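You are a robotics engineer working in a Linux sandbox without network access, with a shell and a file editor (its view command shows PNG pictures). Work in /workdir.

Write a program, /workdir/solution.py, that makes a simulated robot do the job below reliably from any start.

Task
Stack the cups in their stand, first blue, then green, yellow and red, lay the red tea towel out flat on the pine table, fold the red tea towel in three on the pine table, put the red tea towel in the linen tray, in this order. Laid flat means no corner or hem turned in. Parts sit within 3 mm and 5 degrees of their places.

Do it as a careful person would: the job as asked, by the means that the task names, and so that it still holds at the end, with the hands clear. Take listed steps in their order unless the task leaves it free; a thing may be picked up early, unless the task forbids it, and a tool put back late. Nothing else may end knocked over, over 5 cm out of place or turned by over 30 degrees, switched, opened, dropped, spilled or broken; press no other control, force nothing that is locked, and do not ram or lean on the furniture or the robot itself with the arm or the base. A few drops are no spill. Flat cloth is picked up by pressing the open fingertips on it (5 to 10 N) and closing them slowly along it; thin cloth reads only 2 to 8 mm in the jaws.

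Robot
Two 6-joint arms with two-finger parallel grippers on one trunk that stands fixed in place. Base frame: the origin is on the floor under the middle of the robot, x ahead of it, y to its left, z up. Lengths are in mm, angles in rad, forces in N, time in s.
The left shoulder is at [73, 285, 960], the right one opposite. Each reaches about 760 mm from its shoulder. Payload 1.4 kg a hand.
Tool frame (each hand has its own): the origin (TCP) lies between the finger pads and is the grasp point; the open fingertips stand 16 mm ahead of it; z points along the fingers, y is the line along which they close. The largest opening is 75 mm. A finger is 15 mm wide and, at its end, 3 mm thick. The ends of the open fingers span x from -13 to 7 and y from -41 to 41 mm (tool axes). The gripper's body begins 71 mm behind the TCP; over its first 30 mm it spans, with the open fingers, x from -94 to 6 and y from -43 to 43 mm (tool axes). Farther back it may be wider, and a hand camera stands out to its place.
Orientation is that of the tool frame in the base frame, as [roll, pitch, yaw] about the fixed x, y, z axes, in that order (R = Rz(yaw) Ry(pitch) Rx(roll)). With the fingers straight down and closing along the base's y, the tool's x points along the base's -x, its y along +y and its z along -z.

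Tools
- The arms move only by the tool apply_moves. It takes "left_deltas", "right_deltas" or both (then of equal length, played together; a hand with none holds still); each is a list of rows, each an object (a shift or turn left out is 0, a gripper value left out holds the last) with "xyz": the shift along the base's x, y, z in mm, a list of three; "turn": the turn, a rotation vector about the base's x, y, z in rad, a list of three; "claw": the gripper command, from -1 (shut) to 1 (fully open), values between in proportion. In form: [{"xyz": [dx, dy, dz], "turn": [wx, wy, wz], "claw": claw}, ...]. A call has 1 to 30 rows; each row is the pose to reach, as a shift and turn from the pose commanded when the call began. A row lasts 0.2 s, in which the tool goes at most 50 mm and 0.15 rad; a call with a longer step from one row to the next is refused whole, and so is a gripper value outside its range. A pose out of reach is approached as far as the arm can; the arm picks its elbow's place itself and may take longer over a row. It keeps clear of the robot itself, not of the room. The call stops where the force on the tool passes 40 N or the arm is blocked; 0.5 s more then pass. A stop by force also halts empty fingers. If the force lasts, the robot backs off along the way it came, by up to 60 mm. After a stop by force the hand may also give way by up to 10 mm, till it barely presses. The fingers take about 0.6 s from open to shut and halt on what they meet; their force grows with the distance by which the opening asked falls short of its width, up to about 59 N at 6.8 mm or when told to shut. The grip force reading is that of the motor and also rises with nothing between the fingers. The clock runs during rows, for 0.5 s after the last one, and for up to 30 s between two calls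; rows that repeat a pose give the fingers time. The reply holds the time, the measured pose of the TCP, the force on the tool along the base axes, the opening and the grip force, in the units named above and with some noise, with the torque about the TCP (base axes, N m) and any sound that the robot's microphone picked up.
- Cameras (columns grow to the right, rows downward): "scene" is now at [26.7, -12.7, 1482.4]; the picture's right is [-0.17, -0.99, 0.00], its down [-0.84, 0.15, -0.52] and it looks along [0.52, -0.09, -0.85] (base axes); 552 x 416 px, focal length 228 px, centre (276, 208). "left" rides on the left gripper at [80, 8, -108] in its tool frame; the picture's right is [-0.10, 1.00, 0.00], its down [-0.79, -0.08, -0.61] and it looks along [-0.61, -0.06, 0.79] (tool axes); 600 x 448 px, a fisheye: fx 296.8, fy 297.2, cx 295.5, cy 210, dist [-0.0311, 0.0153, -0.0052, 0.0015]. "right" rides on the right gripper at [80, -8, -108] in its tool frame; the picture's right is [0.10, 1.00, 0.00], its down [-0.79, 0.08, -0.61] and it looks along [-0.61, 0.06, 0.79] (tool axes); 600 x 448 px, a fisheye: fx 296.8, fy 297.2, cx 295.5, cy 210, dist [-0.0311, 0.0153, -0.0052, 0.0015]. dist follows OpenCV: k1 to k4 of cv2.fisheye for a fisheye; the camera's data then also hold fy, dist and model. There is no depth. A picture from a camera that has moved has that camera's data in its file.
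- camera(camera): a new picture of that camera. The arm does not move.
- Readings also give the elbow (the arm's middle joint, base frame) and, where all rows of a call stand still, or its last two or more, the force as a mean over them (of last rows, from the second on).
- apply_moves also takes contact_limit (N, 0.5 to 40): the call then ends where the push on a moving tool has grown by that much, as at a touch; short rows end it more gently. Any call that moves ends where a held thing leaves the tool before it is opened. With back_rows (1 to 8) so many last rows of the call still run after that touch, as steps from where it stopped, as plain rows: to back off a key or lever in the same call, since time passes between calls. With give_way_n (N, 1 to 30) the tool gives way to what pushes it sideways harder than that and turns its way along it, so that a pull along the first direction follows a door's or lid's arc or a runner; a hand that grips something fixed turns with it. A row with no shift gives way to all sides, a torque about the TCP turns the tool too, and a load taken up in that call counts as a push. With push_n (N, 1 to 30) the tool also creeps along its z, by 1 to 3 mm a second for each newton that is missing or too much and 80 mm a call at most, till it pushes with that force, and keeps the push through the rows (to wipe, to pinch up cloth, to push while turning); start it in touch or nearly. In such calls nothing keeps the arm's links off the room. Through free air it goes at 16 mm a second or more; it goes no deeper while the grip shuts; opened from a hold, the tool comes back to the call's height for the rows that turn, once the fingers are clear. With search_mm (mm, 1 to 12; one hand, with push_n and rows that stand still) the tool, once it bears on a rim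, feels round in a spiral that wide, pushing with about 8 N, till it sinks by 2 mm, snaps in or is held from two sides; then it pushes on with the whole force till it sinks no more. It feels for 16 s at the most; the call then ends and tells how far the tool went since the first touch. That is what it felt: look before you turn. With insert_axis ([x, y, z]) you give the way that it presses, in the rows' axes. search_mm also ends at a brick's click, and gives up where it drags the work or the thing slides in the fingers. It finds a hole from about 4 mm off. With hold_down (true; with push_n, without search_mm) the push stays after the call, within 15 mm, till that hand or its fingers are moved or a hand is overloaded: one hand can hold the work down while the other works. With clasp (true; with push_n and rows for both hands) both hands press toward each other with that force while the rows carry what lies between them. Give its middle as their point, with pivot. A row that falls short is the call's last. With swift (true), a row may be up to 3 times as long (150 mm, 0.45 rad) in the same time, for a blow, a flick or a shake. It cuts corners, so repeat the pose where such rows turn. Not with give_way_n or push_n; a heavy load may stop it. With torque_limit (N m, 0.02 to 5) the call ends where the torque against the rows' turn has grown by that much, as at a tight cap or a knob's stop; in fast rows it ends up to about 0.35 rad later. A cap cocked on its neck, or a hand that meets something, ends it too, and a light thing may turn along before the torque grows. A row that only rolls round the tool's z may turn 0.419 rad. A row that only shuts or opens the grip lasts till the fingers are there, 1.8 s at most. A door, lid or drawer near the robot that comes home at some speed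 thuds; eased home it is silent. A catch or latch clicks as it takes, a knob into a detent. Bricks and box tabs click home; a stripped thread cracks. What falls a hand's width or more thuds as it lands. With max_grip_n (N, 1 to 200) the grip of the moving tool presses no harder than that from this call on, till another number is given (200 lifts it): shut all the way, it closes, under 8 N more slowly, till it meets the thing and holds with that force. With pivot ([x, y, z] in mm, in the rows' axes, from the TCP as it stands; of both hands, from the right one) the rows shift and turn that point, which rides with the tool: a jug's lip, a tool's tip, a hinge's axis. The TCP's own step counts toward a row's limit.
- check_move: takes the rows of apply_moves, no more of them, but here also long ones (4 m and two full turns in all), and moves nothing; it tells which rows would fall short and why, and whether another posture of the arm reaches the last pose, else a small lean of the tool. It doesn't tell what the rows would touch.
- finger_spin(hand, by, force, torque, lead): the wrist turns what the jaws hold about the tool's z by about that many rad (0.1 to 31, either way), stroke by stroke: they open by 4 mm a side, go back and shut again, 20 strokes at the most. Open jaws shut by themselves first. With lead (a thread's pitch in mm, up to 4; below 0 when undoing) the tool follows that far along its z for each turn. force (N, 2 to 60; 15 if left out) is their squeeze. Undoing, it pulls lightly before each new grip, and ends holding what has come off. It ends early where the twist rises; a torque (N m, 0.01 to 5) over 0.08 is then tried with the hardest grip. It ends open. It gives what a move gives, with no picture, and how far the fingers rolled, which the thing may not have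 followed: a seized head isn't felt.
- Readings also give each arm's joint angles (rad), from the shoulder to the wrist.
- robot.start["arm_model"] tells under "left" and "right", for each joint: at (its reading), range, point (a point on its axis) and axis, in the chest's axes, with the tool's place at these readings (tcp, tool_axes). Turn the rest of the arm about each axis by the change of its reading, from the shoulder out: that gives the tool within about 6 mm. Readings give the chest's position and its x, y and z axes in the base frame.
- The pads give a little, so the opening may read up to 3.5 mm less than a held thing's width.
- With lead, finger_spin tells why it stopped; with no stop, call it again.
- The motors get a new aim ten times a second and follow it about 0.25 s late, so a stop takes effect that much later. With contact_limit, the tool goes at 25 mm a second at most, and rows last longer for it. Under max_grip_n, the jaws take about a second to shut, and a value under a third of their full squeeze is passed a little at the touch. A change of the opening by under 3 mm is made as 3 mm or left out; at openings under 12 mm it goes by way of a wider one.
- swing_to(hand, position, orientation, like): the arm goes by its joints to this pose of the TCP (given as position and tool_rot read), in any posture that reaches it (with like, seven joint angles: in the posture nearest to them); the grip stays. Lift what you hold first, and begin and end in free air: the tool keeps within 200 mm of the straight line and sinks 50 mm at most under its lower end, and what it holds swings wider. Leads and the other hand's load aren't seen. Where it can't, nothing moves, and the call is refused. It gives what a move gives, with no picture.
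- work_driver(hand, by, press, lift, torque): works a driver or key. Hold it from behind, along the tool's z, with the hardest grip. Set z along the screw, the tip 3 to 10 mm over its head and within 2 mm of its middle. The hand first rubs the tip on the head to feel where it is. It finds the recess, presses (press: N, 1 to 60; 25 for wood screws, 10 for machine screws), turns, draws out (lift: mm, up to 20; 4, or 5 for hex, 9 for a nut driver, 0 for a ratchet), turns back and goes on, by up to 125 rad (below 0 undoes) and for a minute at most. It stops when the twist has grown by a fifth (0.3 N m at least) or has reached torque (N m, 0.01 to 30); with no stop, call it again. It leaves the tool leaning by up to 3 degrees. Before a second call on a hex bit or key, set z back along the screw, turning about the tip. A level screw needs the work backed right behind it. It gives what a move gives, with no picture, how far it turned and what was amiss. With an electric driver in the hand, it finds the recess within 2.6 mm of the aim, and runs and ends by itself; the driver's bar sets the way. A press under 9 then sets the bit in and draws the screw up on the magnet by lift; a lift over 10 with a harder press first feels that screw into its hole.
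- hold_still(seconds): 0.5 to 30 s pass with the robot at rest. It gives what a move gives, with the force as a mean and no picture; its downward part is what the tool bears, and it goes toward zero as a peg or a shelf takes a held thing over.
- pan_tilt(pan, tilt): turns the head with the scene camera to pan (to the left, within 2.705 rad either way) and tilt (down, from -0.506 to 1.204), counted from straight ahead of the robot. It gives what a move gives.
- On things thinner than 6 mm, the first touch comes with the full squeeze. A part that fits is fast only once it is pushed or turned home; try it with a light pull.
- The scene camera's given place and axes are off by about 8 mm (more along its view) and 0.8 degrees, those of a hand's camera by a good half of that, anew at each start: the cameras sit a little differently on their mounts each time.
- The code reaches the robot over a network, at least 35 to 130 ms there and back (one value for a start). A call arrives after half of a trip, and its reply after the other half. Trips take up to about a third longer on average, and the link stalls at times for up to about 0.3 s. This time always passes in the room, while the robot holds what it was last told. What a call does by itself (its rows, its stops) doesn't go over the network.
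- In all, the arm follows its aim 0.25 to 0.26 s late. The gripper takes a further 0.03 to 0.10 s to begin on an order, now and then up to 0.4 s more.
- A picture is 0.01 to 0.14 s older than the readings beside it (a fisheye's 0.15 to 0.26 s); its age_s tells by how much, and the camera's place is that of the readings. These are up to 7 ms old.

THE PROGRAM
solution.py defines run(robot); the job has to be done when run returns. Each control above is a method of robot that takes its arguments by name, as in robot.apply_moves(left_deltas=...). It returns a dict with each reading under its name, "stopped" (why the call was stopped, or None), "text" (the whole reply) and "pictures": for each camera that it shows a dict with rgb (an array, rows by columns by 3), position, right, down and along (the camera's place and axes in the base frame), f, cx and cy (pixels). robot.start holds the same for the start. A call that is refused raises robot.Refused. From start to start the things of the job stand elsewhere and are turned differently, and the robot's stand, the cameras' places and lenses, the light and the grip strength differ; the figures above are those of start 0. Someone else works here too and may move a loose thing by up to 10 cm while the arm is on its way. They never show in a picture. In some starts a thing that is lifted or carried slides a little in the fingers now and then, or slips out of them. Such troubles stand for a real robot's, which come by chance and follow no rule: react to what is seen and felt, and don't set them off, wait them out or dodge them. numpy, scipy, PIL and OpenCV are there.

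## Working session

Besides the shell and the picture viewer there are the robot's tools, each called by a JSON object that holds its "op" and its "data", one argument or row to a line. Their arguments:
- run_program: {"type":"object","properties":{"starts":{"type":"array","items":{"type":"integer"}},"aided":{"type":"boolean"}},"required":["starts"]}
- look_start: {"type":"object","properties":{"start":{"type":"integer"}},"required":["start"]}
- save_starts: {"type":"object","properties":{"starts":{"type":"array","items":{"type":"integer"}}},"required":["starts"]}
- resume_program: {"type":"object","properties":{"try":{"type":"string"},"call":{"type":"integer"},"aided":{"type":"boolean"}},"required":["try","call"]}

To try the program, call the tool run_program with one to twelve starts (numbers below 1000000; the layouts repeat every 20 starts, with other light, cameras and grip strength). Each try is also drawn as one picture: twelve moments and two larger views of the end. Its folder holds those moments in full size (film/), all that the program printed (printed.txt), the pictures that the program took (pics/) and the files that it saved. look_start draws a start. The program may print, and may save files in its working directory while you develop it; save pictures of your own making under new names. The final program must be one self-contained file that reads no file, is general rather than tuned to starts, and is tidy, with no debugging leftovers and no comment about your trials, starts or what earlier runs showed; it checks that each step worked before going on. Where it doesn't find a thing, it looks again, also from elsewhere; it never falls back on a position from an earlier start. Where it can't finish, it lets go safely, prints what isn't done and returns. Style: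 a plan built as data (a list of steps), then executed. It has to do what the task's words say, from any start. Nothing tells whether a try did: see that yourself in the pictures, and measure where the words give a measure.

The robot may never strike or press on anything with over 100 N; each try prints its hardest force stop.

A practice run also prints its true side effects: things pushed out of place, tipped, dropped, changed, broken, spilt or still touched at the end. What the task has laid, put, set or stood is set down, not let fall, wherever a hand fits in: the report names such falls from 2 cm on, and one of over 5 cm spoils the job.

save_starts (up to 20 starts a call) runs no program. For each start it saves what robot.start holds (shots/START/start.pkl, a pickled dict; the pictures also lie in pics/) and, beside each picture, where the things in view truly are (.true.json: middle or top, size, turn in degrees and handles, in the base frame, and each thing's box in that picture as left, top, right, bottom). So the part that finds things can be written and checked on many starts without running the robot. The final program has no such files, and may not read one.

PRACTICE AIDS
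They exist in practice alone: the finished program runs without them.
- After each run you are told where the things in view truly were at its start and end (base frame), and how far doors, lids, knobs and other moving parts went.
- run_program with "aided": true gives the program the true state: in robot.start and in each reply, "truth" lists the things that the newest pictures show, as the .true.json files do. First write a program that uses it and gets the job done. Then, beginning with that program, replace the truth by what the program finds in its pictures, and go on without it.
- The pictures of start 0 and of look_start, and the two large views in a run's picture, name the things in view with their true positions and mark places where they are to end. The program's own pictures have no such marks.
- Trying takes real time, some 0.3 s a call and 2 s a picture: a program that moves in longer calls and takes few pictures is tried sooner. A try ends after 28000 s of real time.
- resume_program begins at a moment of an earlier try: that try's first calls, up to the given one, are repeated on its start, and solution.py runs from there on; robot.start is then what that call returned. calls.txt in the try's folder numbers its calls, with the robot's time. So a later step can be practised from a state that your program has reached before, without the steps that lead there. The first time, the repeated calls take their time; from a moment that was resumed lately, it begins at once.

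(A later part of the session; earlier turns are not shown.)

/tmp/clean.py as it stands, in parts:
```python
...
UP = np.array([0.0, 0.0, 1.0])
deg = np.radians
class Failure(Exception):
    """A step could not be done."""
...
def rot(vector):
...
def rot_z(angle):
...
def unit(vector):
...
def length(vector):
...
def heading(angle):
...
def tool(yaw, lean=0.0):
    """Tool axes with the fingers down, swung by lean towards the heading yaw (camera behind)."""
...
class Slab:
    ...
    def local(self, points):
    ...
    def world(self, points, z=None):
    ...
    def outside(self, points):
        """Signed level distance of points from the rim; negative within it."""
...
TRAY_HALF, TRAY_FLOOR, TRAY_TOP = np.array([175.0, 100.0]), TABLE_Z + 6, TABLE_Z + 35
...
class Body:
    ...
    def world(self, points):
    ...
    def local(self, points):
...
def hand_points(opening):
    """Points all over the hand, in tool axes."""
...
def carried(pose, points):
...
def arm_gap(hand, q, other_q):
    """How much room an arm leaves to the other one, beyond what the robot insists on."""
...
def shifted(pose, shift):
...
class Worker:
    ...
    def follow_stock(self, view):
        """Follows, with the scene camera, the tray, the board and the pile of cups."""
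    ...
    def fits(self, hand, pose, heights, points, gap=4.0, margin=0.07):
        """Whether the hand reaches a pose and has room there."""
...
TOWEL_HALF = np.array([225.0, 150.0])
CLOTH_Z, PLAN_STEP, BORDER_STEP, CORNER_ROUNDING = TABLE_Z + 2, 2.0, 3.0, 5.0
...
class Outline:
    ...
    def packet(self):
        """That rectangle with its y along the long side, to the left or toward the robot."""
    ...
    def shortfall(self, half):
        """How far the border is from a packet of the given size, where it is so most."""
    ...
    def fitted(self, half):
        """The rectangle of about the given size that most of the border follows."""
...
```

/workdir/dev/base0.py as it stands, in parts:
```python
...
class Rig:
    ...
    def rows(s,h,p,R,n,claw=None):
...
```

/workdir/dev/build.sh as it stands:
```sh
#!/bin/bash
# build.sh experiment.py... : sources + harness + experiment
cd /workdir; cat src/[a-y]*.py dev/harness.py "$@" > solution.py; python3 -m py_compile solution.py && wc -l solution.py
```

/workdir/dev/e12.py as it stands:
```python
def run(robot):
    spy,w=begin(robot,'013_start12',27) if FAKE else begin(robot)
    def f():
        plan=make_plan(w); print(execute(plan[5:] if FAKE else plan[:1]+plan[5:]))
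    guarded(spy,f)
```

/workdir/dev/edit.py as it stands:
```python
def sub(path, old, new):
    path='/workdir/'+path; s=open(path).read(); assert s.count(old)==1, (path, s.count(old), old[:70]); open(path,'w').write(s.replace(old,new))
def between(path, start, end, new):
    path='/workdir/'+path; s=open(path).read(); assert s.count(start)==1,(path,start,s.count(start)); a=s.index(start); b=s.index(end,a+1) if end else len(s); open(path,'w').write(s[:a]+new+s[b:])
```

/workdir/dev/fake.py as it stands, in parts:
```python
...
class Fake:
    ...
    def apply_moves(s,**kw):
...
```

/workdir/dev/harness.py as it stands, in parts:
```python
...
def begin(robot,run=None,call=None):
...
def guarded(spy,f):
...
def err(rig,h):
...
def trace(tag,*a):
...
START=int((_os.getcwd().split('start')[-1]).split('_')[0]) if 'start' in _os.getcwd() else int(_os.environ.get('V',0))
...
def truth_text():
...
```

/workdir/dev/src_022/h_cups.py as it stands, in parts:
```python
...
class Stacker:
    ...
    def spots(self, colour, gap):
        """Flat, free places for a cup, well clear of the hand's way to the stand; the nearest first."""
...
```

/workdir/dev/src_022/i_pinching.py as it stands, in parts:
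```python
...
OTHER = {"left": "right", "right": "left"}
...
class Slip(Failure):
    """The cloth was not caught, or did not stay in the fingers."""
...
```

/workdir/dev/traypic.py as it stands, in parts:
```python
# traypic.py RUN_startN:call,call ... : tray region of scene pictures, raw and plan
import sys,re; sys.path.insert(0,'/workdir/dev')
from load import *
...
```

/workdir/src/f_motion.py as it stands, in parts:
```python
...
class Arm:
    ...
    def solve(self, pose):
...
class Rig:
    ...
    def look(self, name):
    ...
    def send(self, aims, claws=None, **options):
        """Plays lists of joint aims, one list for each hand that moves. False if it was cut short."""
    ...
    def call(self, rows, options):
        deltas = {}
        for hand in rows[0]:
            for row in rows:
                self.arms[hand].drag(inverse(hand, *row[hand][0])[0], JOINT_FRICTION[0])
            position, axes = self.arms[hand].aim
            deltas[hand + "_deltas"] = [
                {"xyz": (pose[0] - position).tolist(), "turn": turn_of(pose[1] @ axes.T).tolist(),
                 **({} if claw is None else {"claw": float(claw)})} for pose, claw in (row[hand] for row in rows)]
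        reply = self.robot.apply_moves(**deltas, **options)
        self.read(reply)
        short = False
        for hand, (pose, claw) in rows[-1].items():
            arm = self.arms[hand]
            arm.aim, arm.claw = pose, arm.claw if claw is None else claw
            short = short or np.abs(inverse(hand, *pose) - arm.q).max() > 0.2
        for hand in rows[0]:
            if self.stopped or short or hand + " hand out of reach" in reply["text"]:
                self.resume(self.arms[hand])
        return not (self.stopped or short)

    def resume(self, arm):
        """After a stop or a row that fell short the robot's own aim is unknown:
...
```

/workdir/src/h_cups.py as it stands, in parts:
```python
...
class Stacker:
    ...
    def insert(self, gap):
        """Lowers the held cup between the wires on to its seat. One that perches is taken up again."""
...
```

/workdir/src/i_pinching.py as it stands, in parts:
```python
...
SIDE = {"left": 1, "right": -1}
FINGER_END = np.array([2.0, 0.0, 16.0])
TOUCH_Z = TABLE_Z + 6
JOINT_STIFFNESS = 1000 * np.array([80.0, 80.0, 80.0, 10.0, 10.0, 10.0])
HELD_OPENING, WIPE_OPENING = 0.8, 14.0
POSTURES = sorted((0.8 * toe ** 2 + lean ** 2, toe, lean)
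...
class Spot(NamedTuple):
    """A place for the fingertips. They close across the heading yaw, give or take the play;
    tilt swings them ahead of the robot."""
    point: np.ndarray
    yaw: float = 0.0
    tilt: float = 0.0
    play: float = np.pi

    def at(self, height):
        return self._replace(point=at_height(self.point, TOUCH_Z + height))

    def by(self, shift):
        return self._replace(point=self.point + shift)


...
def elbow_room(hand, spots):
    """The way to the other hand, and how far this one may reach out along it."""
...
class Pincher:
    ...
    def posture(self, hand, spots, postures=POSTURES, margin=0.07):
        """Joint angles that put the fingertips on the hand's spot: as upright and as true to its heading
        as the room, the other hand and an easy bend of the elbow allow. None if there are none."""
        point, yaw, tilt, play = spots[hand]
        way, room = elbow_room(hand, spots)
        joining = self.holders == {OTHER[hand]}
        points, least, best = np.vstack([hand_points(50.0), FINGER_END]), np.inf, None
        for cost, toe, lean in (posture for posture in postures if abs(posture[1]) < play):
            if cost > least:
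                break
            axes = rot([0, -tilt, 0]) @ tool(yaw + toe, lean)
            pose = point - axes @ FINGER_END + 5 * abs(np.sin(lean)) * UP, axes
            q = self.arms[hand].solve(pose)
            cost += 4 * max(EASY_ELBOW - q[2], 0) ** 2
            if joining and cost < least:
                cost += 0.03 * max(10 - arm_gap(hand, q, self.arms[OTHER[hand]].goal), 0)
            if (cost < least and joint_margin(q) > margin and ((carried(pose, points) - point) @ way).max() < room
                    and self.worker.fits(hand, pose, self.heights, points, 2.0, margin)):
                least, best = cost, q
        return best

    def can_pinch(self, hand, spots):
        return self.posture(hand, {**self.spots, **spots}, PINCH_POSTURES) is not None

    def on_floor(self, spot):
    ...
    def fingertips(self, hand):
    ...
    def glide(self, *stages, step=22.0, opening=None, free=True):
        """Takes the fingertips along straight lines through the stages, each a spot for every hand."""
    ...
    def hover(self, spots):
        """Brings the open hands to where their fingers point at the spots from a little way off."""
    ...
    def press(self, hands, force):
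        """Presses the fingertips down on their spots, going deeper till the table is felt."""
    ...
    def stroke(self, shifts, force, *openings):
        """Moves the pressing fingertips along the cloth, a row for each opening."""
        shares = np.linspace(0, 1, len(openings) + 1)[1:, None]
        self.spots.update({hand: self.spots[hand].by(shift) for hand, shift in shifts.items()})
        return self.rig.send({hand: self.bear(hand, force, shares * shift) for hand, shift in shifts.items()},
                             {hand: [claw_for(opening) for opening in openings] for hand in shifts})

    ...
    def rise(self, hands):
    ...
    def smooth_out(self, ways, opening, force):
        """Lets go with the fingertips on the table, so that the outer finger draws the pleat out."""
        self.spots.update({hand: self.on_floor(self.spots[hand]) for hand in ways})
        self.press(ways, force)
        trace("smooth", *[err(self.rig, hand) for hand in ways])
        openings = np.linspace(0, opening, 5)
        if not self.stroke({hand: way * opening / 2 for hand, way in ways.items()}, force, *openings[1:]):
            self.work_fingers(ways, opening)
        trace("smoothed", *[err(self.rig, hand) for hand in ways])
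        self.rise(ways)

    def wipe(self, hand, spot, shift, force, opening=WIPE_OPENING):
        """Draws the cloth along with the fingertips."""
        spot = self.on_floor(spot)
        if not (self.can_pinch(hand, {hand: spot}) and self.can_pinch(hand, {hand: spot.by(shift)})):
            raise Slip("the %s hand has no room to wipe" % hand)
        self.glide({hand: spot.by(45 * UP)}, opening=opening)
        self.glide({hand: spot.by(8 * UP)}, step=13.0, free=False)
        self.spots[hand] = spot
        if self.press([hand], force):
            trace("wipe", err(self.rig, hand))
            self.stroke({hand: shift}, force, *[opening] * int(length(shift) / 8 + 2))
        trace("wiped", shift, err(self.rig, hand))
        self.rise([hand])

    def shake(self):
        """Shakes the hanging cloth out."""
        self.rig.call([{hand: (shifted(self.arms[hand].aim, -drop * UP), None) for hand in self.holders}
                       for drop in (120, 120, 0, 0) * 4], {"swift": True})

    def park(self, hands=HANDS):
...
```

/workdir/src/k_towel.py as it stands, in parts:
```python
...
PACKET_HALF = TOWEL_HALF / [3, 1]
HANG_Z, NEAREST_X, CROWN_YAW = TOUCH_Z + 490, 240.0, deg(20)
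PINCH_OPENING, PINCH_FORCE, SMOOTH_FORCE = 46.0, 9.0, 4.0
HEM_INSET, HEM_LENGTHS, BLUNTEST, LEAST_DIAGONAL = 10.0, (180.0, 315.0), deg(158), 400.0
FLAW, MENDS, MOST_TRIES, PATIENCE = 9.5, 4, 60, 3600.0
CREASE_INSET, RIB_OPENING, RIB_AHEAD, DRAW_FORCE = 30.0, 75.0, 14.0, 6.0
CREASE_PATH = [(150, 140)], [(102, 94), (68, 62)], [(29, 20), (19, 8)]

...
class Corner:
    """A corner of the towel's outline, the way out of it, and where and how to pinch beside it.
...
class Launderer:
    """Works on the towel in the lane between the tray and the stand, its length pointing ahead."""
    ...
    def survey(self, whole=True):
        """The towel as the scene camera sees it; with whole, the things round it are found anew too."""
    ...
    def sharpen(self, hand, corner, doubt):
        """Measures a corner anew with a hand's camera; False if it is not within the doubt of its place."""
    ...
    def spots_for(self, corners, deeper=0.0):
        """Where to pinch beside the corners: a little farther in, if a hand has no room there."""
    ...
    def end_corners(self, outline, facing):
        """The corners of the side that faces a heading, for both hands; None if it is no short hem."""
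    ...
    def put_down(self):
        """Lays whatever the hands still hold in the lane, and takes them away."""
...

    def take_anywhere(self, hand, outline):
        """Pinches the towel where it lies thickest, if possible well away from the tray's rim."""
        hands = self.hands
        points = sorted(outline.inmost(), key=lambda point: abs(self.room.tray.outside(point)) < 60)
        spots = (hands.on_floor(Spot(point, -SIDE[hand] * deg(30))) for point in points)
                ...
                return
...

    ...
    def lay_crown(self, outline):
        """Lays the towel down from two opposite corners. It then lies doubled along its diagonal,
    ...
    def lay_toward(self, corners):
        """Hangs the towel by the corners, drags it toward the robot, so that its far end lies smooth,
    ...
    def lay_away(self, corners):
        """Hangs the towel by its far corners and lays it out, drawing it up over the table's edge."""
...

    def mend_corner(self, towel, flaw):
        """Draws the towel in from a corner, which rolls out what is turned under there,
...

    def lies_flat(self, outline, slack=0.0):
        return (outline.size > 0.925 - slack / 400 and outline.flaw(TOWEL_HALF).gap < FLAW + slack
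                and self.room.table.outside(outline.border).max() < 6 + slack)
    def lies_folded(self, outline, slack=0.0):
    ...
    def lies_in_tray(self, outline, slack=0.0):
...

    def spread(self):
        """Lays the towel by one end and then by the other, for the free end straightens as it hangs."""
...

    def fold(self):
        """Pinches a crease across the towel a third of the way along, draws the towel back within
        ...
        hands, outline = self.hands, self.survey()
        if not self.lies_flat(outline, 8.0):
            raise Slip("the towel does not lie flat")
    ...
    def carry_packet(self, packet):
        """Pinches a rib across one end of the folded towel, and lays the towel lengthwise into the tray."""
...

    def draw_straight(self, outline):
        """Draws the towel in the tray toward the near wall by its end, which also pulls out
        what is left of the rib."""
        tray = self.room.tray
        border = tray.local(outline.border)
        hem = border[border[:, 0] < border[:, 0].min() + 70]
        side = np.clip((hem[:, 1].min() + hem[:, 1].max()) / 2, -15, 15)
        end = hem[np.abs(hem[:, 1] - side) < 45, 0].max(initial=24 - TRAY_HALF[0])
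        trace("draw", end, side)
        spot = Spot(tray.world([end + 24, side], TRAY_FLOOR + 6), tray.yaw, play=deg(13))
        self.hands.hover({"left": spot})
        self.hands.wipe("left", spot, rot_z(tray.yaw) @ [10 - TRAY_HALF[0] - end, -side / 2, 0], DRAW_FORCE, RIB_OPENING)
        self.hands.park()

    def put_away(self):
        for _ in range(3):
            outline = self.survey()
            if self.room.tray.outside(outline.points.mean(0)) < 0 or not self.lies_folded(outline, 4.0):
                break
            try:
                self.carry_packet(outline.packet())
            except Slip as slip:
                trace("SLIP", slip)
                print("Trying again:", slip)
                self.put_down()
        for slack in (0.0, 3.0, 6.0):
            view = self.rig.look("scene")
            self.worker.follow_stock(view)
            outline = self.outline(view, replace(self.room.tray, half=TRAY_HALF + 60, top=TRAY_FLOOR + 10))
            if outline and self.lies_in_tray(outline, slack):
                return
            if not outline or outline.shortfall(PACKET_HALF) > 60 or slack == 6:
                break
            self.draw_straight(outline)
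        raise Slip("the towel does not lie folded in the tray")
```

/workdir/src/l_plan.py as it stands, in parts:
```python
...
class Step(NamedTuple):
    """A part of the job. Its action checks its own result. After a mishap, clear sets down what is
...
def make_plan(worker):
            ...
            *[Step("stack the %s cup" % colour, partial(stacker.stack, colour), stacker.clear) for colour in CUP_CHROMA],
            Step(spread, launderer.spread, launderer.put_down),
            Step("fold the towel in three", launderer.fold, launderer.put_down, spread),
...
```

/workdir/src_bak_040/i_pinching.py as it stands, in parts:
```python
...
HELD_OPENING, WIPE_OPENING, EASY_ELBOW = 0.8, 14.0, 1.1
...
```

```bash
cd /workdir && cat > /tmp/ed1.py <<'EOF'
import sys; sys.path.insert(0,'/workdir/dev')
from edit import *
P='src/i_pinching.py'
sub(P,'HELD_OPENING, WIPE_OPENING = 0.8, 14.0','HELD_OPENING, WIPE_OPENING, BRUSH_HEIGHT, SMOOTH_BANK = 0.8, 14.0, 5.0, deg(3.5)')
sub(P,'''    """A place for the fingertips. They close across the heading yaw, give or take the play;
    tilt swings them ahead of the robot."""''','''    """A place for the fingertips. They close across the heading yaw, give or take the play;
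    tilt swings them ahead of the robot, bank to its left; sweep is a stroke that they are to make from there."""''')
sub(P,'''    play: float = np.pi

    def at(''','''    play: float = np.pi
    bank: float = 0.0
    sweep: np.ndarray = np.zeros(3)

    def at(''')
between(P,'        point, yaw, tilt, play = spots[hand]','    def can_pinch(','''        point, yaw, tilt, play, bank, sweep = spots[hand]
        way, room = elbow_room(hand, spots)
        joining = self.holders == {OTHER[hand]}
        points, least, best = np.vstack([hand_points(50.0), FINGER_END]), np.inf, None
        for cost, toe, lean in (posture for posture in postures if abs(posture[1]) < play):
            if cost > least:
                break
            axes = rot([bank, -tilt, 0]) @ tool(yaw + toe, lean)
            pose = point - axes @ FINGER_END + 5 * abs(np.sin(lean)) * UP, axes
            poses = [pose, shifted(pose, sweep)] if sweep.any() else [pose]
            ends = [self.arms[hand].solve(end) for end in poses]
            cost += 4 * max(EASY_ELBOW - min(q[2] for q in ends), 0) ** 2
            if joining and cost < least:
                cost += 0.03 * max(10 - arm_gap(hand, ends[0], self.arms[OTHER[hand]].goal), 0)
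            if (cost < least and min(map(joint_margin, ends)) > margin
                    and ((carried(pose, points) - point) @ way).max() < room
                    and all(self.worker.fits(hand, end, self.heights, points, 2.0, margin) for end in poses)):
                least, best = cost, ends[0]
        return best

''')
sub(P,'''        self.spots.update({hand: self.spots[hand].by(shift) for hand, shift in shifts.items()})
        return self.rig.send(''','''        self.spots.update({hand: self.spots[hand].by(shift)._replace(sweep=np.zeros(3)) for hand, shift in shifts.items()})
        return self.rig.send(''')
sub(P,'''        """Lets go with the fingertips on the table, so that the outer finger draws the pleat out."""
        self.spots.update({hand: self.on_floor(self.spots[hand]) for hand in ways})
''','''        """Lets go with the fingertips on the table, so that the outer finger, which bears more, draws the pleat out."""
        self.spots.update({hand: self.on_floor(self.spots[hand])._replace(bank=-SMOOTH_BANK * way[1])
                           for hand, way in ways.items()})
''')
between(P,'    def wipe(self, hand, spot','    def shake(','''    def touch(self, hand, spot, shift, force, opening):
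        """Presses the fingertips on a spot, in a posture from which they can go on by the shift."""
        spot = self.on_floor(spot)._replace(sweep=shift)
        if not self.can_pinch(hand, {hand: spot}):
            raise Slip("the %s hand has no room to wipe" % hand)
        self.glide({hand: spot.by(45 * UP)}, opening=opening)
        self.glide({hand: spot.by(8 * UP)}, step=13.0, free=False)
        self.spots[hand] = spot
        return self.press([hand], force)

    def wipe(self, hand, spot, shift, force, opening=WIPE_OPENING):
        """Draws the cloth along with the fingertips."""
        if self.touch(hand, spot, shift, force, opening):
            trace("wipe", err(self.rig, hand))
            self.stroke({hand: shift}, force, *[opening] * int(length(shift) / 8 + 2))
        trace("wiped", shift, err(self.rig, hand))
        self.rise([hand])

    def brush(self, hand, spot, shift, force):
        """Feels for the table, then passes just above it, so that only cloth that stands up is taken along."""
        if self.touch(hand, spot, shift, force, WIPE_OPENING):
            height = self.fingertips(hand)[2] + BRUSH_HEIGHT - TOUCH_Z
            self.glide({hand: self.spots[hand].at(height)}, {hand: spot.by(shift).at(height)}, step=10.0, free=False)
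        trace("brushed", shift, err(self.rig, hand))
        self.rise([hand])

''')
K='src/k_towel.py'
sub(K,'FLAW, MENDS, MOST_TRIES, PATIENCE = 9.5, 4, 60, 3600.0','FLAW, MOST_SLACK, MENDS, MOST_TRIES, PATIENCE = 9.5, 10.0, 5, 90, 3600.0')
between(K,'    def mend_corner(self','    def lies_flat(','''    def mend_corner(self, towel, flaw, mended):
        """Tries the remedies for a flaw near a corner in turn; mended lists the corners tried so far. A near corner
        is most often curled up, and is brushed outward first; a far one is most often pleated or turned under."""
        signs, gap = np.sign(towel.local(flaw.place)), flaw.gap + CORNER_ROUNDING
        hand, place = "left" if signs[1] > 0 else "right", towel.world(towel.half * signs)
        outward = unit(towel.world(signs) - towel.world([0, 0]))
        corner, brush = Corner(flaw.border, outward, -18 * outward, towel.yaw), mended.count(tuple(signs)) % 2 == (signs[0] > 0)
        mended.append(tuple(signs))
        self.hands.hover(self.spots_for({hand: corner}))
        trace("MEND", hand, signs, gap, length(flaw.place - place), brush)
        if brush:
            self.hands.brush(hand, Spot(place - (2 * gap + 16) * outward, towel.yaw), (2 * gap + 24) * outward, SMOOTH_FORCE)
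        elif length(flaw.place - place) > 20:
            way = unit(flaw.place - flaw.border)
            self.hands.wipe(hand, Spot(flaw.border - 16 * way, towel.yaw), gap * way, SMOOTH_FORCE)
        else:
            self.draw_out(hand, corner, place, gap)

    def draw_out(self, hand, corner, place, gap):
        """Draws a corner out to its place. A blunt one is drawn in first, which rolls out what is turned under there."""
        outward = corner.outward
        self.sharpen(hand, corner, 20.0)
        trace("angle", np.degrees(corner.angle))
        if corner.angle > deg(112):
            self.hands.wipe(hand, Spot(place - (2 * gap + 14) * outward, corner.yaw), -(2 * gap + 6) * outward, SMOOTH_FORCE)
            corner.tip = place - 2 * gap * outward
            self.hands.hover(self.spots_for({hand: corner}))
            self.sharpen(hand, corner, 45.0)
        self.hands.wipe(hand, Spot(corner.tip + corner.inset, corner.yaw), place + 5 * outward - corner.tip, SMOOTH_FORCE)

''')
between(K,'    def spread(self):','    def fold(self):','''    def mend(self, outline, slack):
        """Works on the corners of a towel that is nearly flat; True if it then lies flat."""
        mended = []
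        while not self.lies_flat(outline, slack):
            towel, flaw = outline.fitted(TOWEL_HALF), outline.flaw(TOWEL_HALF)
            if len(mended) == MENDS or not 5 < flaw.gap < 40 or length(towel.half - np.abs(towel.local(flaw.place))) > 60:
                return self.lies_flat(outline, slack + 2)
            trace("DO", "mend")
            try:
                self.mend_corner(towel, flaw, mended)
                self.hands.park()
            except Slip as slip:
                self.recover(slip)
            outline = self.survey()
        return True

    def spread(self):
        """Lays the towel by one end and then by the other, for the free end straightens as it hangs.
        A crease that outlasts several such rounds is borne with."""
        facing, lays, slack = None, 0, 0.0
        for _ in range(MOST_TRIES):
            outline = self.survey()
            if outline.size > 0.88:
                if self.mend(outline, slack):
                    return
                outline, facing, slack = self.survey(), np.pi, min(slack + 2, MOST_SLACK - 2)
            if self.rig.clock > PATIENCE:
                break
            facing = np.pi if facing is None and outline.size > 0.85 else facing
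            hopeful = facing is not None and outline.size > (0.76 if facing == np.pi else 0.3)
            hopeful = hopeful and (facing == 0 or lays < (10 if outline.size > 0.88 else 6))
            corners = hopeful and self.end_corners(outline, facing)
            try:
                if corners:
                    trace("DO", "away" if facing == 0 else "toward")
                    lays += 1
                    self.lay_away(corners) if facing == 0 else self.lay_toward(corners)
                    facing = np.pi if facing == 0 else 0
                else:
                    trace("DO", "crown")
                    facing, lays = CROWN_YAW - deg(56), 0
                    self.lay_crown(outline)
                self.hands.park()
            except Slip as slip:
                facing, lays = None if self.hands.holders or lays > 11 else facing, lays + 1
                self.recover(slip)
        raise Failure("the towel does not lie flat")

''')
sub(K,'if not self.lies_flat(outline, 8.0):','if not self.lies_flat(outline, MOST_SLACK + 3):')
sub(K,'''    def take_anywhere(self''','''    def recover(self, slip):
        trace("SLIP", slip)
        print("Trying again:", slip)
        self.put_down()

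    def take_anywhere(self''')
between(K,'    def draw_straight(self',None,'''    def draw_straight(self, outline):
        """Draws the towel in the tray by the end that has more room toward the wall there,
        which also pulls out what is left of the rib."""
        tray = self.room.tray
        border = tray.local(outline.border)
        way = 1 if border[:, 0].max() < -border[:, 0].min() - 10 else -1
        along = way * border[:, 0]
        hem = along > along.max() - 70
        side = np.clip((border[hem, 1].min() + border[hem, 1].max()) / 2, -15, 15)
        end = along[hem & (np.abs(border[:, 1] - side) < 45)].min(initial=TRAY_HALF[0] - 24)
        trace("draw", way, end, side)
        spot = Spot(tray.world([way * (end - 24), side], TRAY_FLOOR + 6), tray.yaw, play=deg(13))
        shift = rot_z(tray.yaw) @ [way * (TRAY_HALF[0] - 10 - end), -side / 2, 0]
        self.hands.hover({"left": spot})
        self.hands.wipe("left", spot, shift, DRAW_FORCE, RIB_OPENING)
        self.hands.park()

    def put_away(self):
        for _ in range(3):
            outline = self.survey()
            if self.room.tray.outside(outline.points.mean(0)) < 0 or not self.lies_folded(outline, 4.0):
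                break
            try:
                self.carry_packet(outline.packet())
            except Slip as slip:
                self.recover(slip)
        for slack in TRAY_SLACKS:
            view = self.rig.look("scene")
            self.worker.follow_stock(view)
            outline = self.outline(view, replace(self.room.tray, half=TRAY_HALF + 60, top=TRAY_FLOOR + 10))
            if outline and self.lies_in_tray(outline, slack):
                return
            if not outline or outline.shortfall(PACKET_HALF) > 60 or slack == TRAY_SLACKS[-1]:
                break
            try:
                self.draw_straight(outline)
            except Slip as slip:
                self.recover(slip)
        raise Slip("the towel does not lie folded in the tray")
''')
sub(K,'CREASE_PATH = ','TRAY_SLACKS = 0.0, 2.0, 4.0, 7.0\nCREASE_PATH = ')
F='src/f_motion.py'
sub(F,'''        reply = self.robot.apply_moves(**deltas, **options)
''','''        try:
            reply = self.robot.apply_moves(**deltas, **options)
        except self.robot.Refused as refusal:
            for hand in rows[0]:
                self.resume(self.arms[hand])
            raise Slip("a move was refused: %s" % refusal) from refusal
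''')
sub('src/l_plan.py','Step(spread, launderer.spread, launderer.put_down),','Step(spread, launderer.spread, launderer.put_down, spread),')
EOF
python3 /tmp/ed1.py && git diff --stat 2>/dev/null; sed -n '/    def draw_straight/,/    def put_away/p' src_bak_048/k_towel.py
```

```text
    def draw_straight(self, outline):
        """Draws the towel in the tray toward the near wall by its end, which also pulls out
        what is left of the rib."""
        tray = self.room.tray
        border = tray.local(outline.border)
        hem = border[border[:, 0] < border[:, 0].min() + 70]
        side = np.clip((hem[:, 1].min() + hem[:, 1].max()) / 2, -15, 15)
        end = hem[np.abs(hem[:, 1] - side) < 45, 0].max(initial=24 - TRAY_HALF[0])
        trace("draw", end, side)
        spot = Spot(tray.world([end + 24, side], TRAY_FLOOR + 6), tray.yaw, play=deg(13))
        self.hands.hover({"left": spot})
        self.hands.wipe("left", spot, rot_z(tray.yaw) @ [10 - TRAY_HALF[0] - end, -side / 2, 0], DRAW_FORCE, RIB_OPENING)
        self.hands.park()

    def put_away(self):
```

```bash
cd /workdir && cat > /tmp/ed2.py <<'EOF'
import sys; sys.path.insert(0,'/workdir/dev')
from edit import *
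K='src/k_towel.py'
between(K,'    def mend(self, outline, slack):','    def spread(self):','''    def mend(self, outline, slack):
        """Works on the corners of a towel that is nearly flat; True if it then lies flat."""
        mended = []
        try:
            while len(mended) < MENDS and not self.lies_flat(outline, slack):
                towel, flaw = outline.fitted(TOWEL_HALF), outline.flaw(TOWEL_HALF)
                if not 5 < flaw.gap < 40 or length(towel.half - np.abs(towel.local(flaw.place))) > 60:
                    break
                trace("DO", "mend")
                self.mend_corner(towel, flaw, mended)
                self.hands.park()
                outline = self.survey()
        except Slip as slip:
            self.recover(slip)
            outline = self.survey()
        return self.lies_flat(outline, slack + 2)

''')
sub(K,'''                outline, facing, slack = self.survey(), np.pi, min(slack + 2, MOST_SLACK - 2)
''','''                outline, facing = self.survey(), np.pi
                slack = min(slack + 2 * (outline.size > 0.92), MOST_SLACK - 2)
''')
sub(K,'outline.size > 0.925 - slack / 400','outline.size > 0.925 - slack / 700')
EOF
python3 /tmp/ed2.py; cat > dev/e19.py <<'EOF'
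CASES={193:('048_start193',258)}
def run(robot):
    spy,w=begin(robot,*CASES[START]); spy.limit=1000
    def f():
        l=Launderer(w); l.spread(); print('flat',truth_text()); l.fold(); print('folded',truth_text()); l.put_away(); print('ok',truth_text())
    guarded(spy,f)
EOF
dev/build.sh dev/e12.py && cd /tmp && timeout 200 python3 /workdir/dev/fake2.py 0 0 2>&1 | tail -5; cd /workdir; dev/build.sh dev/e19.py
```

```text
3032 solution.py
169 264s DONE fold the towel in three
179 277s PINCH left 75.0 14.0 False roll -32 lean 1 elbow 1.48 2.0
202 317s wiped [-32.    2.4   0. ] pos [296.1 299.2 754.2] err [-0.6  0.  -3.3] rot [-0.  -0.3 -0. ] F [1.3 1.  1.2] open 75.0
205 322s DONE put the towel in the tray
 205 322s END MB 149 
3033 solution.py
```

{"op": "resume_program", "data": {
  "try": "048_start193",
  "call": 258,
  "aided": true
}}

```text
start 193: the program ran to its end; ended at 1001 s after 198 calls; force stops 0; side effects: none; picture: runs/050_start193/film.png
truly, at the start (base frame, mm): wire cup stand middle [613.0, -238.0, 815.0], turned 66.0 degrees; stacking cup middle [478.0, -339.0, 771.0], turned -104.0 degrees; stacking cup middle [368.0, -303.0, 771.0], turned 18.0 degrees; stacking cup middle [442.0, -195.0, 763.0], turned 138.0 degrees; stacking cup middle [388.0, -487.0, 767.0], turned -165.0 degrees; red tea towel middle [517.0, 10.0, 759.0], its own corners [[528.0, 118.0, 741.0], [457.0, -12.0, 742.0], [483.0, -83.0, 755.0], [610.0, 30.0, 741.0]], 20% lying open; linen tray top [530.0, 345.0, 746.0], turned -90.0 degrees; draining board middle [445.0, -375.0, 744.0], turned -90.0 degrees
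truly, at the end (base frame, mm): wire cup stand middle [615.0, -238.0, 815.0], turned 66.0 degrees; stacking cup middle [605.0, -236.0, 769.0], turned 167.0 degrees; stacking cup middle [606.0, -233.0, 808.0], turned 156.0 degrees; stacking cup middle [606.0, -233.0, 886.0], turned 156.0 degrees; red tea towel middle [583.0, 113.0, 745.0], its own corners [[353.0, -16.0, 742.0], [789.0, -6.0, 750.0], [708.0, 242.0, 744.0], [402.0, 237.0, 754.0]], 81% lying open; pine table top [564.0, -20.0, 740.0], turned -90.0 degrees; linen tray top [530.0, 345.0, 746.0], turned -90.0 degrees; linen tray middle [530.0, 345.0, 757.0], turned -90.0 degrees; draining board middle [445.0, -375.0, 744.0], turned -90.0 degrees
truly, parts that move: door lever turns from 0 (shut) to 40 (open) degrees: -0 at the start, -0 to -0 on the way, -0 at the end; door turns from 0 (shut) to 100 (open) degrees: 0 at the start, 0 to 0 on the way, 0 at the end
Trying again: the left hand has no room to wipe
Trying again: the towel slipped
TIME LIMIT
```

```bash
cd /workdir; grep -vE "tinge|standspots|stretch|peek" runs/050_start193/trace.txt | cut -c1-230 | head -90
```

```text
259 0s SURVEY 0.93 [440.3 300.5] 16.62 90.48 lane 56.0 TRUE 0.96 top 760 [[346,-54,759],[772,-75,743],[781,208,741],[364,208,760]] sides [427 283 417 263]
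259 0s DO mend
260 561s MEND left [1. 1.] 21.62 41.19 False
263 567s wipe pos [730.9 175.4 762.7] err [-1.3 -0.7  2.1] rot [-0.1  0.9 -0.7] F [ 0.5 -0.9  7.8] open 13.9
264 568s wiped [ 0.2 21.6  0. ] pos [731.5 186.2 763.1] err [ -1.  -11.5   2.6] rot [-2.1  0.3 -1.2] F [ 7.3 -3.2  5.3] open 13.9
267 576s SURVEY 0.91 [439.9 295.8] 17.78 88.2 lane 56.0 TRUE 0.94 top 761 [[357,-37,761],[769,-52,741],[792,235,741],[364,218,759]] sides [413 288 429 255]
267 576s DO mend
268 583s MEND left [-1.  1.] 22.78 8.0 True
268 583s SLIP the left hand has no room to wipe
272 592s SURVEY 0.91 [439.9 295.9] 18.42 89.23 lane 56.0 TRUE 0.94 top 761 [[357,-37,761],[769,-52,741],[792,235,741],[364,218,759]] sides [413 288 429 255]
273 592s SURVEY 0.91 [439.9 295.8] 18.3 88.2 lane 56.0 TRUE 0.94 top 761 [[357,-37,761],[769,-52,741],[792,235,741],[364,218,759]] sides [413 288 429 255]
273 592s end 180.0 [359.4 221.2 742. ] [356.8 -35.3 742. ] 256.58 [136.1 114.6]
273 592s DO toward
275 598s sharpen left [359.4 221.2 742. ] [-3.7 -3.   0. ]
276 598s sharpen right [358.2 -36.  742. ] [-2.6 -2.   0. ]
279 602s pressed pos [364.8 195.5 764.2] err [-2.8  1.4  2.2] rot [0.2 0.4 0.1] F [-1.5  1.1 11.6] open 46.2 pos [366.4 -15.6 763.7] err [-1.3 -1.6  1.7] rot [-0.4  0.2  0.1] F [-1.7 -2.2 10.4] open 45.9
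280 604s pinched pos [363.5 177.6 763.9] err [-3.9  6.5  1.9] rot [ 1.5  1.1 -0.3] F [-0.3  2.8 13.3] open 2.2 pos [364.5   1.8 763.9] err [-3.3 -7.1  1.9] rot [-1.   0.8  0.5] F [-1.5 -2.5 10.8] open 2.5
281 605s PINCH left 46.0 9.0 True roll -18 lean 0 elbow 1.80 2.2
281 605s PINCH right 46.0 9.0 True roll 45 lean 1 elbow 1.30 2.5
285 616s HANG 195.85
292 632s SURVEY 0.47 [251.6 299.9] 212.86 49.81 lane 56.0 TRUE 0.50 top 771 [[378,-70,746],[573,-56,742],[587,163,745],[395,187,755]] sides [196 219 194 258]
292 632s end 0.0 [566.6 -53.6 742. ] [579.7 167.  742. ] 220.97 [105.6  87.1]
292 632s DO away
294 640s sharpen left [578.3 167.7 742. ] [ 9. -2.  0.]
295 640s sharpen right [566.6 -53.6 742. ] [ 4.8 -1.8  0. ]
298 644s pressed pos [534.5 145.1 764.4] err [-4.3  1.   1.1] rot [0.2 0.9 0. ] F [-0.6 -0.8 10.7] open 45.9 pos [524.3 -27.9 761.8] err [ 0.5  1.3 -1.6] rot [ 0.1 -0.2 -0.1] F [-2.4 -2.  11.6] open 45.6
299 646s pinched pos [535.7 140.  764.2] err [-1.9 18.9  0.9] rot [3.2 0.8 0.6] F [ 1.2  2.5 12.2] open 6.2 pos [523.3 -12.7 762.4] err [-1.7 -6.4 -1.1] rot [-2.   0.4 -0.1] F [ 1.1 -0.3 10.9] open 5.3
300 647s PINCH left 46.0 9.0 True roll -15 lean 18 elbow 1.08 2.5
300 647s PINCH right 46.0 9.0 True roll 38 lean 27 elbow 1.10 1.9
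309 657s SLIP the towel slipped
316 675s SURVEY 0.39 [206.3 311.6] 261.24 48.98 lane 56.0 TRUE 0.42 top 780 [[462,-69,741],[585,-78,742],[594,173,741],[444,204,741]] sides [123 251 153 274]
316 675s DO crown
320 685s pressed pos [479.9  24.7 766. ] err [-1.3 -0.5  2.7] rot [-0.6  0.3  0.1] F [-0.8  2.2 12.4] open 49.6
321 690s pinched pos [480.4  22.3 765.9] err [-0.8 -2.9  2.7] rot [-0.9  0.2  0.2] F [-3.2  2.6 12.9] open 3.4
322 692s PINCH left 50.0 9.0 False roll -1 lean 15 elbow 1.03 3.1
328 712s SURVEY 0.25 [293.9 169.3] 336.33 64.93 lane 56.0 TRUE 0.23 top 812 [[557,51,753],[712,107,741],[670,94,763],[560,33,750]] sides [165  49 126  18]
330 718s sharpen right [551.4  32.5 742. ] [11.5 -0.1  0. ]
333 723s pressed pos [569.8  41.5 761.6] err [-1.   0.6 -1.2] rot [0.3 0.3 0. ] F [-0.9 -0.5  7.2] open 45.9
334 728s pinched pos [569.7  41.6 761.4] err [-1.1  0.8 -1.4] rot [0.3 0.3 0.1] F [-0.7  0.2  9. ] open 3.1
335 730s PINCH right 46.0 9.0 False roll -2 lean 39 elbow 1.05 3.1
338 742s SURVEY 0.23 [388. 132.] 294.69 60.89 lane 56.0 TRUE 0.18 top 952 [[677,-16,925],[534,15,741],[467,77,741],[669,-8,915]] sides [235  91 280  15]
340 747s sharpen left [470.4  81.3 742. ] [ 0.4 -5.   0. ]
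343 752s pressed pos [486.5  70.4 762.8] err [-0.1 -2.2 -0.7] rot [-0.6  0.2 -0.1] F [-2.8  0.2  8. ] open 45.9
344 753s pinched pos [486.5  70.8 762.7] err [-0.1 -1.8 -0.8] rot [-0.6  0.3 -0.3] F [-2.7  0.9  9.4] open 2.8
345 754s PINCH left 46.0 9.0 False roll -10 lean 27 elbow 1.57 2.8
346 760s DIAGONAL 336.58 TRUE 0.18 top 952 [[678,-16,926],[534,15,741],[467,77,741],[669,-8,916]] sides [236  91 280  16]
355 785s SURVEY 0.32 [452.6 152.8] 308.38 75.32 lane 56.0 TRUE 0.25 top 982 [[444,11,741],[735,194,743],[660,178,932],[553,22,759]] sides [344 204 256 111]
357 791s sharpen right [443.7  17.6 742. ] [ 2.5 -0.8  0. ]
360 795s pressed pos [453.8  27.  762.4] err [-4.7 -2.7 -0.9] rot [-0.4  0.9  0.3] F [-2.1 -3.  10.3] open 45.9
361 797s pinched pos [454.3  27.3 762.6] err [-4.2 -2.3 -0.7] rot [-0.5  1.   0.4] F [-2.3 -2.3  9.5] open 3.1
362 798s PINCH right 46.0 9.0 False roll -3 lean 14 elbow 1.04 3.1
367 808s DIAGONAL 464.66 TRUE 0.26 top 980 [[444,12,741],[738,194,741],[659,179,930],[556,22,756]] sides [346 205 256 113]
374 825s SURVEY 0.4 [193.7 497.3] 320.1 99.13 lane 56.0 TRUE 0.42 top 794 [[424,-96,746],[544,295,757],[351,371,776],[586,82,741]] sides [409 208 374 241]
374 825s end -36.0 [428.8 -88.8 742. ] [593.3 104.7 742. ] 253.93 [ 42.9 136.5]
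374 825s DO toward
376 830s sharpen left [592.7 104.6 742. ] [  7.5 -17.3   0. ]
377 830s sharpen right [428.8 -88.8 742. ] [-2.2 -8.9  0. ]
380 835s pressed pos [572.6  81.6 763.3] err [ 0.   3.  -0.2] rot [-0.2  0.5  0.5] F [ 1.7 -1.3 13.2] open 45.6 pos [433.8 -75.9 762.6] err [-2.3 -1.7  0.6] rot [-0.4  0.4  0.1] F [-2.8 -2.   8.9] open 45.9
381 836s pinched pos [563.2  64.7 763.7] err [5.5 3.6 0.2] rot [ 0.7 -0.6  0.4] F [-1.1  2.   8.9] open 2.2 pos [444.7 -58.7 762.5] err [-6.3 -2.   0.5] rot [-0.6  1.5 -0.1] F [-3.5 -2.6  9.7] open 3.1
382 838s PINCH left 46.0 9.0 True roll 16 lean 26 elbow 1.02 2.2
382 838s PINCH right 46.0 9.0 True roll 71 lean 2 elbow 1.22 3.1
387 849s HANG 226.19
394 866s SURVEY 0.57 [292.  301.7] 171.83 70.03 lane 56.0 TRUE 0.58 top 781 [[430,-42,743],[563,-49,750],[541,214,743],[406,159,742]] sides [133 264 146 202]
394 866s end 0.0 [564.6 -51.3 742. ] [548.3 210.3 742. ] 262.15 [113.8  56.5]
394 866s DO away
396 874s sharpen left [547.1 211.  742. ] [6.9 2.1 0. ]
397 874s sharpen right [564.6 -51.3 742. ] [ 7.8 -2.7  0. ]
400 878s pressed pos [510.6 186.2 762.9] err [-0.3 -0.   0.3] rot [ 0.1 -0.   0.3] F [-2.3  1.2 10.6] open 45.9 pos [521.  -34.4 762.1] err [-1.1 -1.1 -1.4] rot [-0.2  0.4 -0.1] F [-2.3 -3.6 10.9] open 45.9
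401 880s pinched pos [511.1 167.1 763.2] err [-1.4  3.9  0.5] rot [ 0.9  0.2 -0.2] F [-4.3  3.4 10.5] open 2.5 pos [518.8 -18.2 762.4] err [-1.7 -7.8 -1.1] rot [-2.1  0.7 -0.2] F [-2.8 -2.9 10.7] open 5.6
402 881s PINCH left 46.0 9.0 True roll -18 lean 9 elbow 1.09 2.5
402 881s PINCH right 46.0 9.0 True roll 31 lean 24 elbow 1.08 2.2
406 891s HANG 222.8
407 891s away 775.02 730.0 45.0 222.8
410 904s smooth pos [718.9 166.4 767. ] err [ 1.2 -2.9  6.5] rot [-0.7 -0.  -0.6] F [ 5.5 -0.7  8.6] open 2.5 pos [715.9 -56.5 764.8] err [-2.4  3.3  4.5] rot [0.5 0.9 0. ] F [-3.6  0.5  7.5] open 2.2
411 905s smoothed pos [713.8 187.8 763.1] err [-3.9 -6.8  2.6] rot [-1.8  1.3 -0.1] F [ 2.8 -2.5  5.6] open 50.5 pos [714.1 -70.5 765.3] err [-4.2 14.7  4.9] rot [1.5 1.  0.3] F [5.  5.3 5.7] open 51.1
414 914s SURVEY 0.93 [437.9 300. ] 13.4 95.93 lane 56.0 TRUE 0.96 top 754 [[340,-92,741],[765,-77,750],[775,201,741],[352,184,754]] sides [425 278 424 277]
415 914s SURVEY 0.93 [437.9 300. ] 13.38 96.95 lane 56.0 TRUE 0.96 top 754 [[340,-92,741],[765,-77,750],[775,201,741],[352,184,754]] sides [425 278 424 277]
415 914s end 180.0 [347.5 187.1 742. ] [341.6 -89.4 742. ] 276.54 [122.6  95.4]
415 914s DO toward
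417 920s sharpen left [347.5 187.1 742. ] [1.8 2.1 0. ]
418 920s sharpen right [342.7 -90.2 742. ] [-1.1 -1.7  0. ]
421 924s pressed pos [359.  165.9 764.3] err [-1.8  0.9  2.3] rot [ 0.2  0.4 -0.4] F [-0.3  1.3 10.6] open 45.9 pos [353.2 -69.  763.3] err [-0.9 -0.8  1.3] rot [-0.3  0.2 -0. ] F [-1.1  0.2 12.1] open 45.9
422 926s pinched pos [359.1 145.5 764.4] err [-1.3  3.6  2.4] rot [ 0.9  0.7 -0.2] F [-0.5  2.3 10.1] open 6.2 pos [350.3 -51.  763.8] err [-4.2 -5.8  1.8] rot [-1.5  1.   0.1] F [-2.4 -3.  10.5] open 2.2
423 927s PINCH left 46.0 9.0 True roll -22 lean 0 elbow 1.77 2.2
423 927s PINCH right 46.0 9.0 True roll 41 lean 1 elbow 1.59 2.2
427 938s HANG 226.54
434 954s SURVEY 0.42 [242.5 271.9] 177.65 45.27 lane 56.0 TRUE 0.45 top 782 [[382,-68,744],[562,-71,750],[516,179,743],[392,189,762]] sides [180 254 126 258]
434 954s end 0.0 [565.9 -69.7 742. ] [562.9 148.3 742. ] 218.04 [113.6 136.2]
434 954s DO away
436 962s sharpen left [561.6 149.  742. ] [ 6.7 -0.3  0. ]
```

```bash
cd /workdir && cat > /tmp/ed3.py <<'EOF'
import sys; sys.path.insert(0,'/workdir/dev')
from edit import *
P='src/i_pinching.py'
between(P,'    def touch(self, hand, spot','    def shake(','''    def touch(self, spots, force, opening):
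        """Brings the fingertips down on the spots and presses them there."""
        spots = {hand: self.on_floor(spot) for hand, spot in spots.items()}
        if not all(self.can_pinch(hand, spots) for hand in spots):
            raise Slip("there is no room to wipe")
        self.glide({hand: spot.by(45 * UP) for hand, spot in spots.items()}, opening=opening)
        self.glide({hand: spot.by(8 * UP) for hand, spot in spots.items()}, step=13.0, free=False)
        self.spots.update(spots)
        return self.press(spots, force)

    def wipe(self, spots, force, opening=WIPE_OPENING):
        """Draws the cloth along with the fingertips, by the sweep of each spot."""
        shifts = {hand: spot.sweep for hand, spot in spots.items()}
        if self.touch(spots, force, opening):
            trace("wipe", *[err(self.rig, hand) for hand in spots])
            self.stroke(shifts, force, *[opening] * int(max(map(length, shifts.values())) / 8 + 2))
        trace("wiped", *shifts.values(), *[err(self.rig, hand) for hand in spots])
        self.rise(spots)

    def brush(self, hand, spot, shift, force):
        """Feels for the table, then passes just above it, so that only cloth that stands up is taken along."""
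        if self.touch({hand: spot}, force, WIPE_OPENING):
            spot = spot.at(self.fingertips(hand)[2] + BRUSH_HEIGHT - TOUCH_Z)
            self.glide({hand: spot}, {hand: spot.by(shift - 18 * unit(shift))}, {hand: spot.by(shift)}, step=10.0, free=False)
        trace("brushed", shift, err(self.rig, hand))
        self.rise([hand])

''')
K='src/k_towel.py'
between(K,'    def mend_corner(self','    def lies_flat(','''    def mend_corner(self, outline, mended):
        """Tries the remedies for the worst flaw in turn; mended lists the corners tried so far. A near corner is
        most often curled up, and is brushed outward first; a far one is most often pleated or turned under."""
        towel, flaw = outline.fitted(TOWEL_HALF), outline.flaw(TOWEL_HALF)
        signs, gap = np.sign(towel.local(flaw.place)), flaw.gap + CORNER_ROUNDING
        hand, place = "left" if signs[1] > 0 else "right", towel.world(towel.half * signs)
        outward, way = unit(towel.world(signs) - towel.world([0, 0])), unit(flaw.place - flaw.border)
        corner, turn = Corner(flaw.border, outward, -18 * outward, towel.yaw), mended.count(tuple(signs)) + (signs[0] < 0)
        mended.append(tuple(signs))
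        trace("MEND", hand, signs, gap, length(flaw.place - place), turn)
        if length(flaw.place - place) < 45 and turn % 2:
            self.hands.hover(self.spots_for({hand: corner}))
            self.hands.brush(hand, Spot(place - (2 * gap + 16) * outward, towel.yaw), (2 * gap + 24) * outward, SMOOTH_FORCE)
        elif length(flaw.place - place) < 20:
            self.draw_out(hand, corner, place, gap)
        elif abs(way @ heading(towel.yaw)) < 0.7:
            self.draw_taut(outline, towel, towel.local(flaw.border)[0], gap)
        else:
            self.hands.hover(self.spots_for({hand: corner}))
            self.hands.wipe({hand: Spot(flaw.border - 16 * way, towel.yaw, sweep=gap * way)}, SMOOTH_FORCE)

    def draw_out(self, hand, corner, place, gap):
        """Draws a corner out to its place. A blunt one is drawn in first, which rolls out what is turned under there."""
        hands, outward = self.hands, corner.outward
        hands.hover(self.spots_for({hand: corner}))
        self.sharpen(hand, corner, 20.0)
        trace("angle", np.degrees(corner.angle))
        if corner.angle > deg(112):
            hands.wipe({hand: Spot(place - (2 * gap + 14) * outward, corner.yaw, sweep=-(2 * gap + 6) * outward)}, SMOOTH_FORCE)
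            corner.tip = place - 2 * gap * outward
            hands.hover(self.spots_for({hand: corner}))
            self.sharpen(hand, corner, 45.0)
        hands.wipe({hand: Spot(corner.tip + corner.inset, corner.yaw, sweep=place + 5 * outward - corner.tip)}, SMOOTH_FORCE)

    def draw_taut(self, outline, towel, x, gap):
        """Draws both side hems outward at once, x along the towel, which opens a pleat between them."""
        x, border = np.clip(x, 18 - towel.half[0], towel.half[0] - 25), towel.local(outline.border)
        across, left = border[np.abs(border[:, 0] - x) < 6, 1], heading(towel.yaw + np.pi / 2)
        spots = {hand: Spot(towel.world([x, side * ((side * across).max(initial=100) - 15)]), towel.yaw,
                            sweep=side * (gap / 2 + 8) * left) for hand, side in SIDE.items()}
        self.hands.hover(spots)
        self.hands.wipe(spots, SMOOTH_FORCE)

''')
sub(K,'''                towel, flaw = outline.fitted(TOWEL_HALF), outline.flaw(TOWEL_HALF)
                if not 5 < flaw.gap < 40 or length(towel.half - np.abs(towel.local(flaw.place))) > 60:
                    break
                trace("DO", "mend")
                self.mend_corner(towel, flaw, mended)
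''','''                if not 5 < outline.flaw(TOWEL_HALF).gap < 40:
                    break
                trace("DO", "mend")
                self.mend_corner(outline, mended)
''')
sub(K,'''        spot = Spot(tray.world([way * (end - 24), side], TRAY_FLOOR + 6), tray.yaw, play=deg(13))
        shift = rot_z(tray.yaw) @ [way * (TRAY_HALF[0] - 10 - end), -side / 2, 0]
        self.hands.hover({"left": spot})
        self.hands.wipe("left", spot, shift, DRAW_FORCE, RIB_OPENING)
''','''        spots = {"left": Spot(tray.world([way * (end - 24), side], TRAY_FLOOR + 6), tray.yaw, play=deg(13),
                              sweep=rot_z(tray.yaw) @ [way * (TRAY_HALF[0] - 10 - end), -side / 2, 0])}
        self.hands.hover(spots)
        self.hands.wipe(spots, DRAW_FORCE, RIB_OPENING)
''')
EOF
python3 /tmp/ed3.py; cat dev/state.py; sed -n 1,60p dev/fake2.py
```

```text
import sys; sys.path.insert(0,'/workdir/dev')
from load import *
def _unplain(x):
    if isinstance(x,tuple) and len(x)==2 and isinstance(x[0],str) and x[0] in('Body','Slab','Cup'): return globals()[x[0]](**x[1])
    if isinstance(x,dict): return {k:_unplain(v) for k,v in x.items()}
    return x
def worker_at(run,call):
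    class R: start=pickle.load(open('/workdir/shots/0/start.pkl','rb'))
    w=Worker(R); st=pickle.load(open('/workdir/runs/%s/states.pkl'%run,'rb'))[call]
    w.rig.calibration.__dict__.update(st['cal'])
    for h in HANDS: w.arms[h].__dict__.update(st['arms'][h])
    room=_unplain(st['room']); w.room=Room(room['table']); w.room.__dict__.update(room); w.room.heap[st['heap'][:2]]=st['heap'][2]
    return w
# fake2.py dx dy [standX standY (from the table's centre)] : towel chain on perfect arms with made-up outlines
import sys; sys.path.insert(0,'/workdir/dev')
from fake import *
import cv2,time
dx,dy=float(sys.argv[1]),float(sys.argv[2])
def poly(pts,area):
    o=S.Outline.__new__(S.Outline); o.grid=area.grid(2.0); m=np.zeros(o.grid.shape[:2],np.uint8)
    idx=(area.local(np.c_[pts,np.zeros(len(pts))])+area.half)/2; cv2.fillPoly(m,[np.round(idx[:,::-1]).astype(np.int32)],1)
    o.mask=m>0; o.size=m.sum()*4/135000; o.points=o.grid[o.mask]; o.border=o.trace_border(); return o
R=lambda a,b,c,d:[(a,c),(b,c),(b,d),(a,d)]
def seq(L):
    n=L.near; f=max(190,470-n); c=min(205,425-n)
    return [R(150,290,-60,100),[(160,30),(260,70),(380,-40),(260,-60)],[(80,-100),(200,-30),(300,150),(200,120)],[(c,-125),(c+178,116),(c+107,312),(c-165,325)],R(20,590-n,-150,150),[(15,-146),(457,-146),(457,110),(420,146),(15,146)],[(15,-110),(50,-146),(457,-146),(457,146),(15,146)],R(12,462,-150,150),R(12,462,-150,150),R(f-150,f,-150,150),R(f-150,f,-150,150),R(62,362,290-L.middle+L.room.table.centre[1],440-L.middle+L.room.table.centre[1])]+[R(a,b,290-L.middle+L.room.table.centre[1],440-L.middle+L.room.table.centre[1]) for a,b in ((90,362),(58,362))]
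cur=[None,0]
def outline(L,view,area):
    cur[0]=np.array(seq(L)[cur[1]],float)+[L.near,L.middle]; cur[1]+=1
    return poly(cur[0],area)
S.Launderer.outline=outline; S.Launderer.sharpen=lambda L,h,c,d:setattr(c,"angle",2.3) or True; S.Worker.follow_stock=lambda *a:None
_st=S.Pincher.stretch
S.Pincher.stretch=lambda s,most:_st(s,470 if most>400 else 205)
old=S.Launderer.__init__
def init(L,w):
    old(L,w); r=w.room; d=np.array([dx,dy]); r.table.centre+=d; r.tray.centre+=d; r.board.centre+=d; r.stand.position[:2]+=d
    if len(sys.argv)>3: r.stand.position[:2]=r.table.centre+[float(sys.argv[3]),float(sys.argv[4])]
    r.cups={c:S.Cup(r.stand.position+[0,0,6+39*k],S.rot_z(np.pi+0.3)) for k,c in enumerate(S.CUP_CHROMA)}
S.Launderer.__init__=init
t=time.time(); S.run(Fake('013_start12',27,lambda s:[[0,0,0]]*4)); print('cpu',time.time()-t)
print(''.join(l[:130].rstrip()+'\n' for l in open('trace.txt') if any(k in l for k in ("TROUBLE","DONE","Error",'SLIP','FAIL','PINCH','DO ','wiped'))),open('trace.txt').read().splitlines()[-1][:20])
```

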